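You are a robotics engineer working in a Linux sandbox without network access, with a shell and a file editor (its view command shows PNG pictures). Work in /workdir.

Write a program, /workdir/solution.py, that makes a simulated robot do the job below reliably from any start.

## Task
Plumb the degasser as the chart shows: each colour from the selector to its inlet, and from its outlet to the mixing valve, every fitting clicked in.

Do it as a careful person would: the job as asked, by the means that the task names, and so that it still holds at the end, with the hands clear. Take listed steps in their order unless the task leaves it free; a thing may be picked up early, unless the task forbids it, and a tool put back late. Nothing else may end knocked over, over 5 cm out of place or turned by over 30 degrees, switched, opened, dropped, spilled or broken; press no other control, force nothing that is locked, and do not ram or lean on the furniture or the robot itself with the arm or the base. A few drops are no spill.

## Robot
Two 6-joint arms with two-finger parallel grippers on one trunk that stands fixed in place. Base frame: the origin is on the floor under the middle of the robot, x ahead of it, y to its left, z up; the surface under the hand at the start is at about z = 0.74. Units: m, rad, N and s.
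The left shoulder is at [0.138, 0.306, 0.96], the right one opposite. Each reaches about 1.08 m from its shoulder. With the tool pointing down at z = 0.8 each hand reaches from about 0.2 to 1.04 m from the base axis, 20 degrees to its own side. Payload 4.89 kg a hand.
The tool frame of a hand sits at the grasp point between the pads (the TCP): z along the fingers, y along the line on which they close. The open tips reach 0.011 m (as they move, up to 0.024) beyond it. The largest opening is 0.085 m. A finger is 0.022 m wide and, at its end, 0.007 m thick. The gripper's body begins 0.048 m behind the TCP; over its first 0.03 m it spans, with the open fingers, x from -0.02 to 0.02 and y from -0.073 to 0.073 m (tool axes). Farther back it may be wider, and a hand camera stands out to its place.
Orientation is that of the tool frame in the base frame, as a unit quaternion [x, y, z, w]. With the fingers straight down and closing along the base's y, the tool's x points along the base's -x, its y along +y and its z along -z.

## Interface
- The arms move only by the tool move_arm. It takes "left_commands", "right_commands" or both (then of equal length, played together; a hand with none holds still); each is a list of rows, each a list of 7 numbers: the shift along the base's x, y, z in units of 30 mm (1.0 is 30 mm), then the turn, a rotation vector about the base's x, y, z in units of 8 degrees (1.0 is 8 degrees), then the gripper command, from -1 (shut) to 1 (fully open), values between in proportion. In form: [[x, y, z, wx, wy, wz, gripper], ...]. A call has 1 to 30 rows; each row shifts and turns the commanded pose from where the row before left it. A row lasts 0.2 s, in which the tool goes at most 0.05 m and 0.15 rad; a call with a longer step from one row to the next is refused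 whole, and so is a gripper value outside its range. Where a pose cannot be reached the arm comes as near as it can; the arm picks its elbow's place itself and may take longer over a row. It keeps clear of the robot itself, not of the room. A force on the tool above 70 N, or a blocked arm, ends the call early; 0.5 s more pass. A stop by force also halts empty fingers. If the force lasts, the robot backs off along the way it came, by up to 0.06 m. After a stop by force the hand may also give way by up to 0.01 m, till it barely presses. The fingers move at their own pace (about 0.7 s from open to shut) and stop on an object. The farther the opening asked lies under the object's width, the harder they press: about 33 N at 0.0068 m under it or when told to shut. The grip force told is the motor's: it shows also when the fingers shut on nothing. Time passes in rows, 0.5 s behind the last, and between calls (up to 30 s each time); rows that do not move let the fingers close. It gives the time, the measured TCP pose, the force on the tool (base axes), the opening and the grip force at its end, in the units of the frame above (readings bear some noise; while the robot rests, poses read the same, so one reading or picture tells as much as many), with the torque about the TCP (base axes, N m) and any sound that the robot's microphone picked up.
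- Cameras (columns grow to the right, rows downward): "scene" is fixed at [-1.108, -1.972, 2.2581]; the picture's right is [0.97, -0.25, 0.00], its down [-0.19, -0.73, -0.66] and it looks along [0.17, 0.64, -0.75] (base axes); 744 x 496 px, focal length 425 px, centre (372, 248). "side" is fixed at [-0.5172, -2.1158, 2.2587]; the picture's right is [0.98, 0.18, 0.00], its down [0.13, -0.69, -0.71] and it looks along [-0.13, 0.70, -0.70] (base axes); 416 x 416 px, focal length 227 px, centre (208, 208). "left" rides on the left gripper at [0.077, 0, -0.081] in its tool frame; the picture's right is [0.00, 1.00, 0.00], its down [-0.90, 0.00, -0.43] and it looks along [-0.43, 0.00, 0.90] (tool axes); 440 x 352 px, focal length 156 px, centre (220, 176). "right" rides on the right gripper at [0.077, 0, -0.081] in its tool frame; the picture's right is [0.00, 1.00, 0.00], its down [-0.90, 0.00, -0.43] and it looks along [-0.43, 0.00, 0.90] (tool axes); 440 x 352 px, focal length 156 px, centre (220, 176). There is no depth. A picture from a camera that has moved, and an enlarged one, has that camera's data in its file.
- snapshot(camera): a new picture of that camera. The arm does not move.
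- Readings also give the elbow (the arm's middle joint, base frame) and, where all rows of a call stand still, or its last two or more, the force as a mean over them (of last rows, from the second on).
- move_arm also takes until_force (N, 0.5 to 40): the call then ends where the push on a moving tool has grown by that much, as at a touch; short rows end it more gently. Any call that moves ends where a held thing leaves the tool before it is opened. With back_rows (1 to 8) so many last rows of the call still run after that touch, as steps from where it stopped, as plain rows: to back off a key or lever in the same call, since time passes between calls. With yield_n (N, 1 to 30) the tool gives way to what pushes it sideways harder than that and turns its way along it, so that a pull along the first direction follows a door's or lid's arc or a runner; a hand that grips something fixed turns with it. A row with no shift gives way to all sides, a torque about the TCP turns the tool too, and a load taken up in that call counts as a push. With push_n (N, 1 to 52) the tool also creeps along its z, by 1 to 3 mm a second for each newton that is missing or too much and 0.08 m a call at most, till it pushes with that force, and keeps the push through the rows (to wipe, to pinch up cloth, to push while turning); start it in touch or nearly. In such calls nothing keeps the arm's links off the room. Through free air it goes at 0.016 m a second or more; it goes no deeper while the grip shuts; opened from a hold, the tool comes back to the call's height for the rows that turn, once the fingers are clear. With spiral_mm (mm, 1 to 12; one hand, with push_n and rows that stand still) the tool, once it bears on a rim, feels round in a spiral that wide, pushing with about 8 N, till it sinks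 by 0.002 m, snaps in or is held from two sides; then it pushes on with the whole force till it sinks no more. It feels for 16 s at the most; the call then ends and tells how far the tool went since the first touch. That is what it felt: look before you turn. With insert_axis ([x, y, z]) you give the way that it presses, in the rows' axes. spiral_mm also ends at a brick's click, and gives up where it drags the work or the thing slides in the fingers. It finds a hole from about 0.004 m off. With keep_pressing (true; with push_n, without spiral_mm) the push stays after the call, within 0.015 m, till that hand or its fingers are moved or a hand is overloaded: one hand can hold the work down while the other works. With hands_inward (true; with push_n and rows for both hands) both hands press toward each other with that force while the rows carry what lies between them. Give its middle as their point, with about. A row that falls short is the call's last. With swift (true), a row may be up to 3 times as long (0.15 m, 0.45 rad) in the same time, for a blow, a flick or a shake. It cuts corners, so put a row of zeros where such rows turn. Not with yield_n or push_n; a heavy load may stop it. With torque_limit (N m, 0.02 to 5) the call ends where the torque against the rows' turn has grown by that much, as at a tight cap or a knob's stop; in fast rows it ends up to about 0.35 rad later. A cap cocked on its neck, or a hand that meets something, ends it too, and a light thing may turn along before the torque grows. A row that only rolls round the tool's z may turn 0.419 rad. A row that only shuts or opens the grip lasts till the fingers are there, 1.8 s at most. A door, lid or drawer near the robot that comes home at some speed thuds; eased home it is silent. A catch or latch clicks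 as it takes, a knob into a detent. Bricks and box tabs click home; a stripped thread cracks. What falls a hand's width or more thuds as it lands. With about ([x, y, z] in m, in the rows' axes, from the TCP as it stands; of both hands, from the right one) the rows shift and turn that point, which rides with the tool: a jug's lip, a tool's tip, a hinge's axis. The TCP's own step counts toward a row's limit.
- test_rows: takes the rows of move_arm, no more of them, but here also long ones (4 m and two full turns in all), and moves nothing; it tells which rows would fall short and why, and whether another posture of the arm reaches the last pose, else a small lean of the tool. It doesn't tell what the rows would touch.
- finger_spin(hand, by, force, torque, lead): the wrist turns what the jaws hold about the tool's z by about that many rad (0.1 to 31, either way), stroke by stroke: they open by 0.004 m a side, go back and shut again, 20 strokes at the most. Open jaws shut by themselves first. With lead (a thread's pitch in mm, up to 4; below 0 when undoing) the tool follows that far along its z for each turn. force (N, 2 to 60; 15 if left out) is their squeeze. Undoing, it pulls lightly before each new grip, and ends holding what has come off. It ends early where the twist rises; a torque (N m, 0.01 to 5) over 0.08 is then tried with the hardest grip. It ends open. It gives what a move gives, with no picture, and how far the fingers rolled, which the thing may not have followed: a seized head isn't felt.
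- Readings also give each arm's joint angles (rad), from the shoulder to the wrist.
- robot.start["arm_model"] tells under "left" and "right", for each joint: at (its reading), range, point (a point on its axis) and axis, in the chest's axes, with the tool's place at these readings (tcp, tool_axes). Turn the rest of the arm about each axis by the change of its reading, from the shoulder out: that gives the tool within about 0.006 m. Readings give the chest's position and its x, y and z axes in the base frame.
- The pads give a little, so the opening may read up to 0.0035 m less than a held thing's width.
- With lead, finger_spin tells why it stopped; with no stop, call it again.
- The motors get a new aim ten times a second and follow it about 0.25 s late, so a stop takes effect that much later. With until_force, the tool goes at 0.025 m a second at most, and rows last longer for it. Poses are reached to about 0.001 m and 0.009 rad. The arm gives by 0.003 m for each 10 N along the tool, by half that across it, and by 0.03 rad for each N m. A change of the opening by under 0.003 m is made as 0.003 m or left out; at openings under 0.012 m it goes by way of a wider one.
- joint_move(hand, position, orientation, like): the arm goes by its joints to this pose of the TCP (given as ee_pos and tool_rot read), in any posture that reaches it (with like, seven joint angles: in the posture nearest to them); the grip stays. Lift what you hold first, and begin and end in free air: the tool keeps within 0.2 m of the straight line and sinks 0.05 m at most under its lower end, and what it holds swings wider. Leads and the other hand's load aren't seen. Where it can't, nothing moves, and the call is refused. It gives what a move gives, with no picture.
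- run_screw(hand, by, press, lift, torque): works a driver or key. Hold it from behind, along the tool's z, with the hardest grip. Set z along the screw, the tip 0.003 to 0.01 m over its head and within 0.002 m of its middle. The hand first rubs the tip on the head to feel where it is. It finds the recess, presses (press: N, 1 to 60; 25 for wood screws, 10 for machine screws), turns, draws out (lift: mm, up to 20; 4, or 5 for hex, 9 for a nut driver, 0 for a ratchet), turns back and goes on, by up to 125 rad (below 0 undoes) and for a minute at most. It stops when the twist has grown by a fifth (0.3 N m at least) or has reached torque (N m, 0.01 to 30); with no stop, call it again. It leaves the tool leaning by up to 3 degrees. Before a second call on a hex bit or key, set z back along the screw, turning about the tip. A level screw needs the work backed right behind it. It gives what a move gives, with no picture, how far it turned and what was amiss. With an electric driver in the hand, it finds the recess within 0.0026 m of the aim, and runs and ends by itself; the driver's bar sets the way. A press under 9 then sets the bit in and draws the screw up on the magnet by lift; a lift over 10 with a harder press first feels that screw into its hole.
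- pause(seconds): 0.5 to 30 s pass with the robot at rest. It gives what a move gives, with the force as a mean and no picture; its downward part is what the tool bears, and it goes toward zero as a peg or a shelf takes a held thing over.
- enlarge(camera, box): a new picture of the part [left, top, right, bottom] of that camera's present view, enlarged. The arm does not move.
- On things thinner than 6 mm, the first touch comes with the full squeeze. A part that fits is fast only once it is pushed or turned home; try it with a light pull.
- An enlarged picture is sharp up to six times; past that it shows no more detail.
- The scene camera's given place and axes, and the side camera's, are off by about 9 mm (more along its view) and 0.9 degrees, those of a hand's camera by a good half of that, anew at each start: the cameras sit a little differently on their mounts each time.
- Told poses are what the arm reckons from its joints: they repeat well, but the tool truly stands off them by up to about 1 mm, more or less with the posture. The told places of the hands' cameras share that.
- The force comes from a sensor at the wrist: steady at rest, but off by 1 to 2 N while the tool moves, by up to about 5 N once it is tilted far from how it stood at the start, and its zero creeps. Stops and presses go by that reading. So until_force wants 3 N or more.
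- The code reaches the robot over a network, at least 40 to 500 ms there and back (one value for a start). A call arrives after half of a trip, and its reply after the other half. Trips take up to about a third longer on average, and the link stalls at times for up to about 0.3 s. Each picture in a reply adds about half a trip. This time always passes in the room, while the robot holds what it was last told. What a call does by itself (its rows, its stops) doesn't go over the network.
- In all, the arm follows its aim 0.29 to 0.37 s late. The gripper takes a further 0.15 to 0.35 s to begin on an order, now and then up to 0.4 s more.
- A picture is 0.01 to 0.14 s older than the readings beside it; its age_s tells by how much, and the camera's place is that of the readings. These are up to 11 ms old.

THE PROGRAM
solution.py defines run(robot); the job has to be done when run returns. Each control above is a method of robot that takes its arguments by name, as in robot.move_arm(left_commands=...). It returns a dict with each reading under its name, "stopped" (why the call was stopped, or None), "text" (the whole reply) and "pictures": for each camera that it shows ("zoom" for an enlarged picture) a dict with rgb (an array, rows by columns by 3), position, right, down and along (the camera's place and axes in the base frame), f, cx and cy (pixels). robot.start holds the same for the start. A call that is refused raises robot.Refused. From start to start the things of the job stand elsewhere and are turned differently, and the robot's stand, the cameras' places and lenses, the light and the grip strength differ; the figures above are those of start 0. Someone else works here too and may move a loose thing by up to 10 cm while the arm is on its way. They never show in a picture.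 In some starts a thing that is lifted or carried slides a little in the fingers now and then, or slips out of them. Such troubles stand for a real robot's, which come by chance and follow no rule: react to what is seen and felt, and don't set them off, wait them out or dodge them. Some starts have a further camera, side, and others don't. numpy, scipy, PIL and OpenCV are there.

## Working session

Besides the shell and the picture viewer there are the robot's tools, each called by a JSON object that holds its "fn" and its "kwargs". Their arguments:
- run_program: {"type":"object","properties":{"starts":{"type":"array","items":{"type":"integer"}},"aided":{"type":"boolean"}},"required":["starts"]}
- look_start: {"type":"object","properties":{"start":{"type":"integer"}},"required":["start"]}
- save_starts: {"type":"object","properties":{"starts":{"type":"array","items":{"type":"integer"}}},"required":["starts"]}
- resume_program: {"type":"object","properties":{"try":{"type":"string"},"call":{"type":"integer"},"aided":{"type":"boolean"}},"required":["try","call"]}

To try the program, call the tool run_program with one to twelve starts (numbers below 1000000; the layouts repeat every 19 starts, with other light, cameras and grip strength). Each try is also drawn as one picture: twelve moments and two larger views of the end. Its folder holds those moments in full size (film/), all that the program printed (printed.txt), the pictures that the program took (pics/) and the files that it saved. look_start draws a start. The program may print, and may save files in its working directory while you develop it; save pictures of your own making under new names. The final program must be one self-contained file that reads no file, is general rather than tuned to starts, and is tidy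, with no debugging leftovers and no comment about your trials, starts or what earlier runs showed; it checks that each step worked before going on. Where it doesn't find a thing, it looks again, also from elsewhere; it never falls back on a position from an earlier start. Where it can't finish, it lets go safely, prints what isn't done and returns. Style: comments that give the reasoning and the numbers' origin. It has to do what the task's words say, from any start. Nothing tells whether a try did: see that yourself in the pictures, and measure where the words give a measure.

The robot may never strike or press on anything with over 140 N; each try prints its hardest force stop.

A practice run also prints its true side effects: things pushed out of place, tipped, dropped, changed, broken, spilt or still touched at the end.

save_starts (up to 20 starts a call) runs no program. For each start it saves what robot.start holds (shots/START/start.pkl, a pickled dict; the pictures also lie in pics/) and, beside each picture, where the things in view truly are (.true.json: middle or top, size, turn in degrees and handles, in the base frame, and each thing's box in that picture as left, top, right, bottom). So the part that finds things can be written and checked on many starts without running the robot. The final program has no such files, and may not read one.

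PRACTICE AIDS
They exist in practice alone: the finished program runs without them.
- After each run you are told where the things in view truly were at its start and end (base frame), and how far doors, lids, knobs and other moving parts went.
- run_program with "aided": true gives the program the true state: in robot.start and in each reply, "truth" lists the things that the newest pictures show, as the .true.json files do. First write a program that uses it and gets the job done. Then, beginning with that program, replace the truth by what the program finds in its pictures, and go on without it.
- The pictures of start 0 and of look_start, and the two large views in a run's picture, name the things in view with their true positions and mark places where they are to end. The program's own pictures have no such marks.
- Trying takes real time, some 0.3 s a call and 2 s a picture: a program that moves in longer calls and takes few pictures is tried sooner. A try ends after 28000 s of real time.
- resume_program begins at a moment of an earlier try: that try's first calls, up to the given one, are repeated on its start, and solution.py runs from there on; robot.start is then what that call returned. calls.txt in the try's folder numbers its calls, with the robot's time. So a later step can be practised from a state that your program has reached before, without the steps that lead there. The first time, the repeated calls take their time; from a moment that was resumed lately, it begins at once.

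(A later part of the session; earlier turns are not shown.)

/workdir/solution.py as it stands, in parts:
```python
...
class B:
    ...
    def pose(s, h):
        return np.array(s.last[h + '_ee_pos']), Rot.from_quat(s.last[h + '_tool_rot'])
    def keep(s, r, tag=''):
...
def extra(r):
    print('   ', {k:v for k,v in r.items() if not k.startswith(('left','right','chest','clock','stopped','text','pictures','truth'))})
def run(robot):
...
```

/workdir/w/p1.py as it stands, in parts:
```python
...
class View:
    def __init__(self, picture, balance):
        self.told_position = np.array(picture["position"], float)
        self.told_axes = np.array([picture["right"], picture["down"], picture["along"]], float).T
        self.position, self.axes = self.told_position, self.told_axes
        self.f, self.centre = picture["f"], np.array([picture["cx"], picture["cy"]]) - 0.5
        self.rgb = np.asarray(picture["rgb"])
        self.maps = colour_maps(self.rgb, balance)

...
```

View /workdir/w/a.png

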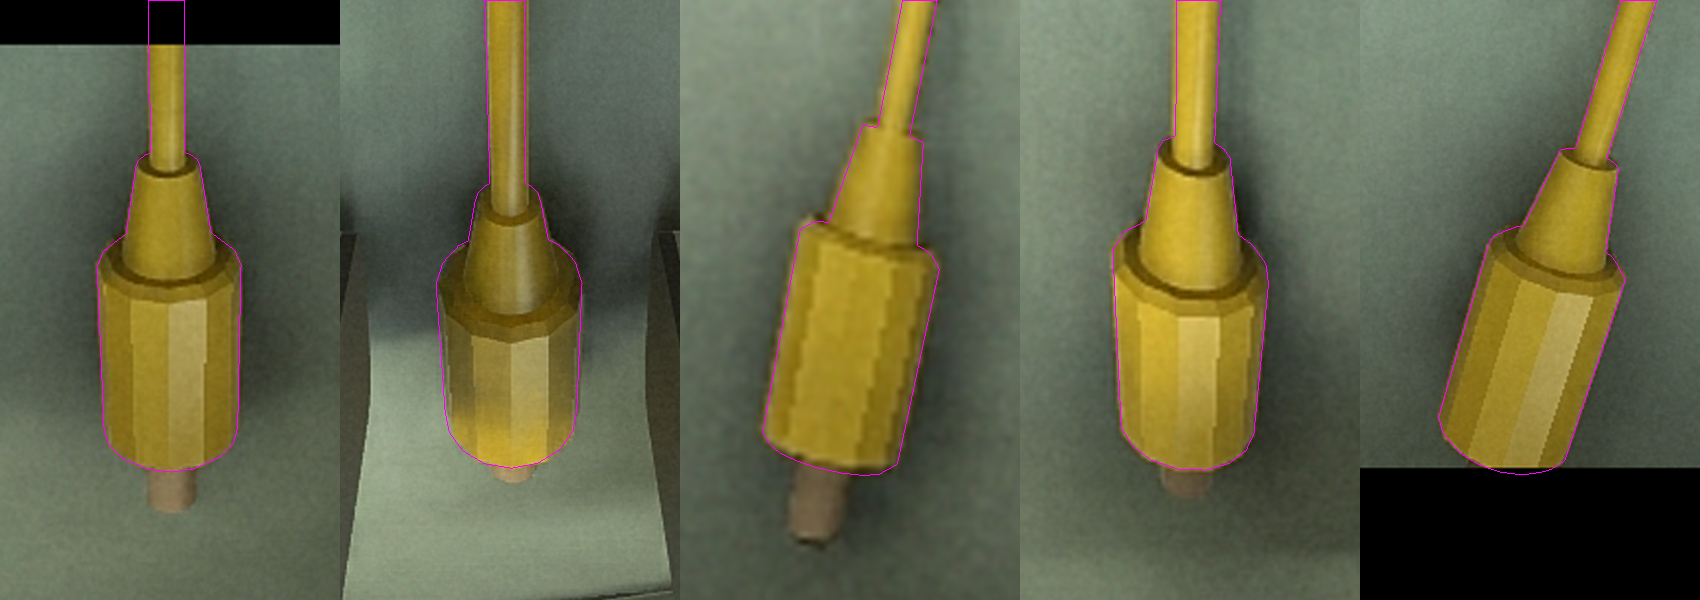

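```bash
cd /workdir; cat > w/main.py <<'E'
from dataclasses import dataclass

import cv2
import numpy as np
from scipy import ndimage
from scipy.optimize import least_squares
from scipy.spatial.transform import Rotation

COLOURS = ("red", "yellow", "blue")
UP = np.array([0.0, 0.0, 1.0])

BENCH_Z = 0.74
PORT_RISE = 0.048
BODY_R, BODY_HALF = 0.007, 0.011
FITTING_HALF = 0.021
TUBE_R = 0.0016
TUBE_LENGTH = 0.42
FITTING_PARTS = (
    ((-BODY_HALF, 0.006), (-0.010, BODY_R), (0.010, BODY_R), (BODY_HALF, 0.006)),
    ((-FITTING_HALF, 0.003), (-BODY_HALF, 0.0045)),
    ((-0.046, TUBE_R), (-FITTING_HALF, TUBE_R)))
RING_INNER, RING_OUTER = 0.0065, 0.0115
PORT_SIDEWAYS = np.array([0.262, 0.226, 0.190, 0.095, 0.057, 0.019, -0.019, -0.057, -0.095, -0.190, -0.226, -0.262])
PORT_BOX = np.array([0, 0, 0, 1, 1, 1, 1, 1, 1, 2, 2, 2])
PORT_COLOUR = np.array([0, 1, 2, 0, 0, 1, 1, 2, 2, 0, 1, 2])
CAMERA = np.array([0.077, 0.0, -0.081])
FULL_OPENING = 0.085


def heading(yaw, pitch=0.0):
    return np.array([np.cos(yaw) * np.cos(pitch), np.sin(yaw) * np.cos(pitch), np.sin(pitch)])


def tool_rotation(yaw=0.0, tilt=0.0):
    return Rotation.from_euler("ZY", [yaw, np.pi - tilt])


def wrapped(angle):
    return (angle + np.pi) % (2 * np.pi) - np.pi


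# ---------------------------------------------------------------- pictures

def colour_maps(rgb, balance):
    r, g, b = cv2.split(cv2.GaussianBlur(rgb.astype(np.float32), (0, 0), 0.6) / np.float32(balance))
    total = r + g + b + 12
    u, w = (r - g) / total, (g - b) / total
    red = (u - 0.48 * np.maximum(w, 0)) / 0.36
    return np.clip(np.dstack([red, w / 0.22, -w / 0.22]), 0, 1.2)


class View:
    def __init__(self, picture, balance):
        self.told_position = np.array(picture["position"], float)
        self.told_axes = np.array([picture["right"], picture["down"], picture["along"]], float).T
        self.position, self.axes = self.told_position, self.told_axes
        self.f, self.centre = picture["f"], np.array([picture["cx"], picture["cy"]]) - 0.5
        self.rgb = np.asarray(picture["rgb"])
        self.maps = colour_maps(self.rgb, balance)

    def correct(self, mount):
        self.position = self.told_position + self.told_axes @ mount[:3]
        self.axes = self.told_axes @ Rotation.from_rotvec(mount[3:]).as_matrix()
        return self

    def project(self, points):
        local = (points - self.position) @ self.axes
        return self.centre + self.f * local[..., :2] / np.maximum(local[..., 2:], 1e-3)

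    def pixels_per_metre(self, point):
        return self.f / ((point - self.position) @ self.axes[:, 2])

    def sample(self, points, image=None):
        image = self.maps if image is None else image
        uv = self.project(points).astype(np.float32)
        values = cv2.remap(image, uv[..., 0], uv[..., 1], cv2.INTER_LINEAR, borderMode=cv2.BORDER_REPLICATE)
        seen = np.all((uv > -0.5) & (uv < np.array(image.shape[1::-1]) - 0.5), axis=-1)
        return values * seen[..., None], seen


def plane_grid(origin, first_axis, first_range, second_axis, second_range):
    return origin + first_range[:, None, None] * first_axis + second_range[None, :, None] * second_axis


def bench_colour(picture):
    view = View(picture, (1, 1, 1))
    grid = plane_grid(UP * BENCH_Z, heading(0), np.arange(0.35, 0.52, 0.004), heading(np.pi / 2), np.arange(-0.3, 0.4, 0.004))
    rgb, seen = view.sample(grid, view.rgb.astype(np.float32))
    rgb = rgb[seen & (rgb.max(axis=-1) < 240)]
    return np.median(rgb / (rgb[:, 1:2] + 1), axis=0) if len(rgb) > 200 else None


# ---------------------------------------------------------------- ports

@dataclass
class Row:
    origin: np.ndarray
    yaw: float
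    shifts: np.ndarray

    @property
    def inward(self):
        return heading(self.yaw)

    @property
    def leftward(self):
        return heading(self.yaw + np.pi / 2)

    @property
    def bench_z(self):
        return self.origin[2] - PORT_RISE

    def port(self, k):
        inward, leftward = self.shifts[PORT_BOX[k]]
        return self.origin + inward * self.inward + (PORT_SIDEWAYS[k] + leftward) * self.leftward

    def point(self, inward, leftward, height):
        return self.origin + inward * self.inward + leftward * self.leftward + (height - PORT_RISE) * UP

    def local(self, point):
        offset = point - self.origin
        return np.array([offset @ self.inward, offset @ self.leftward, offset[2] + PORT_RISE])


def find_row(view):
    cell = 0.003
    xs, ys = np.arange(0.35, 1.0, cell), np.arange(-0.6, 0.8, cell)
    z = BENCH_Z + PORT_RISE
    maps, _ = view.sample(plane_grid(UP * z, heading(0), xs, heading(np.pi / 2), ys))
    maps = cv2.GaussianBlur(maps, (0, 0), 0.005 / cell)
    strongest = maps.max(axis=2)
    best_score, best_row = 0.1, None
    for yaw in np.radians(np.arange(-15, 15.1, 1.5)):
        across = heading(yaw + np.pi / 2)[:2] / cell

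        def at(image, sideways):
            return np.roll(image, -np.round(sideways * across).astype(int), axis=(0, 1))
        for scale in (0.97, 1.0, 1.03):
            score = sum(np.minimum(at(maps[..., c], s * scale), 0.5) for c, s in zip(PORT_COLOUR, PORT_SIDEWAYS)) / 12
            score -= sum(at(strongest, s) for s in (-0.31, -0.142, 0.142, 0.31)) / 8
            i, j = np.unravel_index(score.argmax(), score.shape)
            if score[i, j] > best_score:
                best_score, best_row = score[i, j], Row(np.array([xs[i], ys[j], z]), yaw, np.zeros((3, 2)))
    return best_row


def find_ring(view, row, k, reach):
    cell = 0.0005
    span = np.arange(-32, 33) * cell
    radius = np.hypot(*np.meshgrid(span, span))
    template = cv2.GaussianBlur(((radius > RING_INNER) & (radius < RING_OUTER)).astype(np.float32), (0, 0), 2)
    steps = int(reach / cell)
    span = np.arange(-32 - steps, 33 + steps) * cell
    maps, seen = view.sample(plane_grid(row.port(k), UP, span, row.leftward, span))
    match = cv2.matchTemplate(np.ascontiguousarray(maps[..., PORT_COLOUR[k]]), template, cv2.TM_CCOEFF_NORMED)
    i, j = np.unravel_index(match.argmax(), match.shape)
    if match[i, j] < 0.6 or not (0 < min(i, j) and max(i, j) < 2 * steps) or not seen[i:i + 65, j:j + 65].all():
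        return None

    def peak(before, top, after):
        return 0.5 * (after - before) / (2 * top - before - after + 1e-9)
    up, left = i + peak(*match[i - 1:i + 2, j]) - steps, j + peak(*match[i, j - 1:j + 2]) - steps
    return view.project(row.port(k) + cell * (up * UP + left * row.leftward))


def adjust(views, row, mount, reach):
    sightings = []
    for view in views:
        rings = {k: find_ring(view.correct(mount), row, k, reach) for k in range(12)}
        rings = {k: pixel for k, pixel in rings.items() if pixel is not None}
        if rings:
            sightings.append((view, list(rings), np.array(list(rings.values()))))

    def unpack(q):
        return Row(q[6:9], q[9], np.array([q[10:12], (0, 0), q[12:14]])), q[:6]

    def residuals(q):
        trial_row, trial_mount = unpack(q)
        ports = np.array([trial_row.port(k) for k in range(12)])
        errors = [(view.correct(trial_mount).project(ports[ks]) - pixels).ravel() / 0.3 for view, ks, pixels in sightings]
        return np.concatenate(errors + [q[:3] / 0.006, q[3:6] / 0.012, q[10:] / 0.005, [(q[8] - BENCH_Z - PORT_RISE) / 0.01]])
    found = least_squares(residuals, np.r_[mount, row.origin, row.yaw, row.shifts[0], row.shifts[2]], loss="soft_l1", x_scale=0.001)
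    counts = np.bincount([PORT_BOX[k] for _, ks, _ in sightings for k in ks], minlength=3)
    return *unpack(found.x), counts, 0.3 * float(np.median(np.abs(found.fun)))


# ---------------------------------------------------------------- fittings

@dataclass
class Fitting:
    colour: int
    centre: np.ndarray
    yaw: float
    pitch: float = 0.0
    quality: float = 1.0

    @property
    def axis(self):
        return heading(self.yaw, self.pitch)

    @property
    def tail(self):
        return self.centre - FITTING_HALF * self.axis


def outline_distance(view, centre, axis, pixels):
    side = np.cross(UP, axis)
    side /= np.linalg.norm(side)
    angles = np.linspace(0, 2 * np.pi, 16, endpoint=False)[:, None]
    rim = np.cos(angles) * side + np.sin(angles) * np.cross(axis, side)
    nearest = np.inf
    for part in FITTING_PARTS:
        points = view.project(np.vstack([centre + s * axis + r * rim for s, r in part]))
        hull = points[cv2.convexHull(points.astype(np.float32), clockwise=False, returnPoints=False).ravel()]
        edges = np.roll(hull, -1, axis=0) - hull
        normals = edges[:, ::-1] * [1, -1] / (np.linalg.norm(edges, axis=1, keepdims=True) + 1e-9)
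        nearest = np.minimum(nearest, (pixels @ normals.T - np.sum(hull * normals, axis=1)).max(axis=1))
    return nearest / view.pixels_per_metre(centre)


def fit_outline(views, guess, spread):
    masks = []
    for view in views:
        width = int(0.002 * view.pixels_per_metre(guess.centre)) * 2 + 1
        own = cv2.morphologyEx(view.maps[..., guess.colour], cv2.MORPH_CLOSE, np.ones((1, width), np.uint8))
        hidden = np.delete(view.maps, guess.colour, axis=2).max(axis=2) > 0.45
        masks.append((np.clip((own - 0.25) / 0.4, 0, 1), hidden))
    prior = pose = np.r_[guess.centre, guess.yaw, guess.pitch]
    unit = np.array([0.001, 0.001, 0.001, 0.05, 0.05])
    for band, soft in ((0.009, 0.0008), (0.004, 0.0004), (0.002, 0.0002)):
        centre, axis = pose[:3], heading(*pose[3:])
        patches = []
        for view, (own, hidden) in zip(views, masks):
            step = max(1, int(soft * view.pixels_per_metre(centre)))
            rows, cols = np.mgrid[0:own.shape[0]:step, 0:own.shape[1]:step]
            pixels = np.c_[cols.ravel(), rows.ravel()][~hidden[rows, cols].ravel()]
            middle, end = view.project(np.array([centre, centre - 0.032 * axis]))
            pixels = pixels[(pixels - end) @ (middle - end) > 0]
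            pixels = pixels[np.abs(outline_distance(view, centre, axis, pixels)) < band]
            if len(pixels) < 50:
                return Fitting(guess.colour, guess.centre, guess.yaw, guess.pitch, 0.0)
            patches.append((view, pixels, own[pixels[:, 1], pixels[:, 0]]))
        weight = 0.03 * np.sqrt(sum(len(patch[1]) for patch in patches))

        def residuals(steps):
            q = pose + (steps - 1) * unit
            errors = [0.5 - 0.5 * np.tanh(outline_distance(view, q[:3], heading(*q[3:]), pixels) / (1.5 * soft)) - seen
                      for view, pixels, seen in patches]
            return np.concatenate(errors + [weight * (q - prior) / spread])
        found = least_squares(residuals, np.ones(5), diff_step=0.02, max_nfev=15, xtol=1e-3, ftol=1e-4)
        pose = pose + (found.x - 1) * unit
    return Fitting(guess.colour, pose[:3], pose[3], pose[4], 1 - 2 * float(np.mean(np.abs(found.fun[:-5]))))


class Plan:
    """Colour maps of pictures laid flat on the plane of lying fittings, one cell per millimetre."""
    CELL = 0.001

    def __init__(self, views, row, inward_range, leftward_range):
        self.row = row
        self.corner = np.array([inward_range[0], leftward_range[0]])
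        grid = plane_grid(row.point(0, 0, BODY_R), row.inward, np.arange(*inward_range, self.CELL),
                          row.leftward, np.arange(*leftward_range, self.CELL))
        samples = [view.sample(grid) for view in views]
        cover = sum(seen.astype(np.float32) for _, seen in samples)
        self.maps = sum(values for values, _ in samples) / np.maximum(cover, 1)[..., None]

    def cell(self, point):
        return (self.row.local(point)[:2] - self.corner) / self.CELL

    def point(self, cell):
        return self.row.point(*(self.corner + np.asarray(cell) * self.CELL), BODY_R)

    def fittings(self, colour):
        own = np.minimum(self.maps[..., colour], 0.8) / 0.8
        other = np.minimum(np.delete(self.maps, colour, axis=2).max(axis=2), 0.8) / 0.8
        filled = np.minimum(own + 0.6 * other, 1)
        thick = cv2.GaussianBlur(own, (0, 0), 4)
        peaks = np.argwhere((thick > 0.5) & (thick == ndimage.maximum_filter(thick, 9)))
        along, across = (a.ravel() for a in np.mgrid[-31:18:2, -12:13:2])
        body = (np.abs(along) <= 10) & (np.abs(across) <= 6)
        tail = (along < -11) & (np.abs(across) <= np.where(along > -20, 2, 0))
        clear = np.where(np.abs(along) <= 13, np.abs(across) >= 10, (along > 0) | (np.abs(across) >= 7))
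        turns = np.radians(np.arange(-180, 180, 5))[:, None, None]
        shifts = np.mgrid[-8:9:2, -8:9:2].reshape(2, 1, -1, 1)
        offsets = shifts + np.array([along * np.cos(turns) - across * np.sin(turns), along * np.sin(turns) + across * np.cos(turns)])
        found = []
        for peak in peaks[np.argsort(-thick[tuple(peaks.T)])][:30]:
            cells = np.round(offsets + peak.reshape(2, 1, 1, 1)).astype(int)
            cells = tuple(np.clip(c, 0, n - 1) for c, n in zip(cells, own.shape))
            inside, outside = filled[cells], own[cells]
            score = (0.7 * inside[..., body].mean(-1) + 0.3 * inside[..., tail].mean(-1)
                     - 0.6 * outside[..., clear & (along > 13)].mean(-1) - 0.8 * outside[..., clear & (along <= 13)].mean(-1))
            turn, shift = np.unravel_index(score.argmax(), score.shape)
            found.append(Fitting(colour, self.point(peak + shifts[:, 0, shift, 0]), self.row.yaw + turns[turn, 0, 0], 0.0, score.max()))
        kept = []
        for fitting in sorted(found, key=lambda f: -f.quality):
            if fitting.quality > 0.5 and all(np.linalg.norm(fitting.centre - f.centre) > 0.012 for f in kept):
                kept.append(fitting)
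        return kept

    def trace(self, colour, start, ends):
        """start, ends: (cell, yaw in plan of the fitting's nose).  Returns costs, lengths, paths."""
        own = self.maps[..., colour]
        ridge = cv2.GaussianBlur(own - cv2.morphologyEx(own, cv2.MORPH_OPEN, np.ones((25, 25), np.uint8)), (0, 0), 1)
        other = np.delete(self.maps, colour, axis=2).max(axis=2)
        miss = 1 - np.maximum(np.minimum(ridge / 0.55, 1), 0.5 * np.minimum(other / 0.55, 1))
        stride = 5
        bends = np.radians([-24, -16, -10, -6, -3, 0, 3, 6, 10, 16, 24])
        first = np.mgrid[-3:4:1.5, -0.3:0.31:0.1].reshape(2, -1)
        angle = start[1] + np.pi + first[1]
        cell = start[0] + first[0][:, None] * heading(start[1] + np.pi / 2)[:2]
        bend, cost = np.zeros(len(angle)), np.zeros(len(angle))
        path = cell[:, None]
        best = [(np.inf, 0, None)] * len(ends)
        for step in range(1, int(1.25 * TUBE_LENGTH / self.CELL / stride)):
            parent = np.repeat(np.arange(len(angle)), len(bends))
            new_bend = np.tile(bends, len(angle))
            angle = angle[parent] + new_bend
            cell = cell[parent] + stride * np.c_[np.cos(angle), np.sin(angle)]
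            cost = (cost[parent] + ndimage.map_coordinates(miss, cell.T, order=1, cval=0.7)
                    + 2 * new_bend ** 2 + 8 * (new_bend - bend[parent]) ** 2)
            order = np.argsort(cost)[:12000]
            state = np.round(np.c_[cell[order] / 1.5, angle[order] / 0.08]).astype(np.int64) @ [1 << 32, 1 << 16, 1]
            keep = order[np.sort(np.unique(state, return_index=True)[1])[:3000]]
            cell, angle, bend, cost = cell[keep], angle[keep], new_bend[keep], cost[keep]
            path = np.concatenate([path[parent[keep]], cell[:, None]], axis=1)
            length = step * stride * self.CELL
            for n, (end_cell, end_yaw) in enumerate(ends):
                gap = np.linalg.norm(cell - end_cell, axis=1)
                total = (cost / step * TUBE_LENGTH / self.CELL / stride + (gap / 4) ** 2 + (wrapped(angle - end_yaw) / 0.4) ** 2
                         + ((length - TUBE_LENGTH) / 0.015) ** 2)
                if total.min() < best[n][0]:
                    best[n] = total.min(), length, path[total.argmin()]
        return best


# ---------------------------------------------------------------- the arm

class Arm:
    def __init__(self, robot, side):
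        self.robot, self.side = robot, side
        self.reading = robot.start
        self.position, self.rotation = self.measured()
        self.opening = FULL_OPENING
        self.balance, self.mount = None, np.zeros(6)

    def read(self, name):
        return np.array(self.reading[f"{self.side}_{name}"], float)

    def measured(self):
        return self.read("ee_pos"), Rotation.from_quat(self.read("tool_rot"))

    def rows(self, poses, stride):
        rows, position, rotation = [], self.position, self.rotation
        for next_position, next_rotation in poses:
            shift, turn = next_position - position, (next_rotation * rotation.inv()).as_rotvec()
            count = int(np.ceil(max(np.linalg.norm(shift) / stride, np.linalg.norm(turn) / 0.14, 1)))
            rows += [[*(shift / count / 0.03), *(np.degrees(turn) / count / 8), 2 * self.opening / FULL_OPENING - 1]] * count
            position, rotation = next_position, next_rotation
        return [[float(v) for v in row] for row in rows]

    def move(self, *poses, stride=0.04, **options):
        rows = self.rows(poses, stride)
        self.position, self.rotation = poses[-1]
        for first in range(0, len(rows), 30):
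            self.reading = self.robot.move_arm(**{f"{self.side}_commands": rows[first:first + 30]}, **options)
            if self.reading["stopped"]:
                self.position, self.rotation = self.measured()
                return False
        return True

    def grip(self, opening):
        self.opening = opening
        self.move((self.position, self.rotation))

    def picture(self, box=None):
        if box is None:
            return self.robot.snapshot(camera=self.side)["pictures"][self.side]
        return self.robot.enlarge(camera=self.side, box=[int(round(v)) for v in box])["pictures"]["zoom"]

    def look(self, box=None):
        return View(self.picture(box), self.balance).correct(self.mount)


def camera_pose(position, yaw, tilt):
    rotation = tool_rotation(yaw, tilt)
    return position - rotation.apply(CAMERA), rotation


class Unfinished(Exception):
    pass


class Job:
    def __init__(self, robot):
        self.arm, self.idle_arm = Arm(robot, "left"), Arm(robot, "right")
        self.row = None

    def park(self):
        arm = self.idle_arm
        arm.move((np.array([0.40, -0.60, 1.10]), tool_rotation()))

    def find_ports(self):
        arm = self.arm
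        for x, y in ((0.33, 0.13), (0.42, 0.05), (0.30, 0.25), (0.45, -0.10)):
            arm.move(camera_pose(np.array([x, y, 1.08]), 0.0, np.radians(20)))
            picture = arm.picture()
            arm.balance = bench_colour(picture)
            if arm.balance is None:
                continue
            views = [View(picture, arm.balance)]
            row = find_row(views[0])
            if row is None:
                continue
            row, mount, counts, error = adjust(views, row, np.zeros(6), 0.012)
            if counts.sum() < 6:
                continue
            for sideways, yaw, tilt, slope, distance in ((0.17, 25, 25, 45, 0.24), (0, 35, 25, 45, 0.22), (0, 0, 5, 55, 0.22), (0, 0, 50, 35, 0.20),
                                                         (0, -35, 25, 45, 0.22), (-0.17, -10, 25, 45, 0.24)):
                yaw = row.yaw + np.radians(yaw)
                target = row.point(0, sideways, PORT_RISE)
                arm.move(camera_pose(target - distance * heading(yaw, -np.radians(slope)), yaw, np.radians(tilt)))
                views.append(arm.look((110, 50, 330, 226)))
                row, mount, counts, error = adjust(views, row, mount, 0.012)
            row, mount, counts, error = adjust(views, row, mount, 0.003)
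            if counts.min() >= 3 and error < 0.3:
                self.row, arm.mount = row, mount
                return
        raise Unfinished("the ports were not found")

    def survey(self, sideways=0.0, back=0.23):
        arm, row = self.arm, self.row
        arm.move(camera_pose(row.point(-back, sideways, 0.42), row.yaw, 0.0))
        views = [arm.look((0, 0, 250, 200)), arm.look((190, 0, 440, 200))]
        return Plan(views, row, (-0.44, -0.006), (-0.50, 0.49))
E
cat > w/dbg.py <<'E'


# ======== development only
import pickle, time
class Tap:
    def __init__(s, robot):
        s.r = robot; s.start = robot.start; s.Refused = robot.Refused; s.log = [('start', {}, {k: v for k, v in robot.start.items() if k != 'pictures'})]; s.t0 = time.time()
    def __getattr__(s, name):
        def call(**kw):
            r = getattr(s.r, name)(**kw)
            s.log.append((name, kw, r))
            return r
        return call
    def save(s):
        pickle.dump(s.log, open('log.pkl', 'wb')); print('real', round(time.time() - s.t0), 'cpu', round(time.process_time()))
E
cat w/main.py w/dbg.py > solution.py; cat >> solution.py <<'E'
def run(robot):
    robot = Tap(robot)
    try:
        j = Job(robot); j.park(); j.find_ports()
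        print(j.row.origin.round(4), np.degrees(j.row.yaw).round(2), (j.row.shifts * 1000).round(1).tolist(), (j.arm.mount[:3] * 1000).round(1), np.degrees(j.arm.mount[3:]).round(2), j.arm.balance)
        pickle.dump((j.row.__dict__, j.arm.mount, j.arm.balance), open('cal.pkl', 'wb'))
        plan = j.survey()
        print([len(plan.fittings(c)) for c in range(3)])
        j.arm.grip(0); print('grip', j.arm.read('grip_force'), j.arm.reading['clock'])
    finally:
        robot.save()
E
```

```text
(no output)
```

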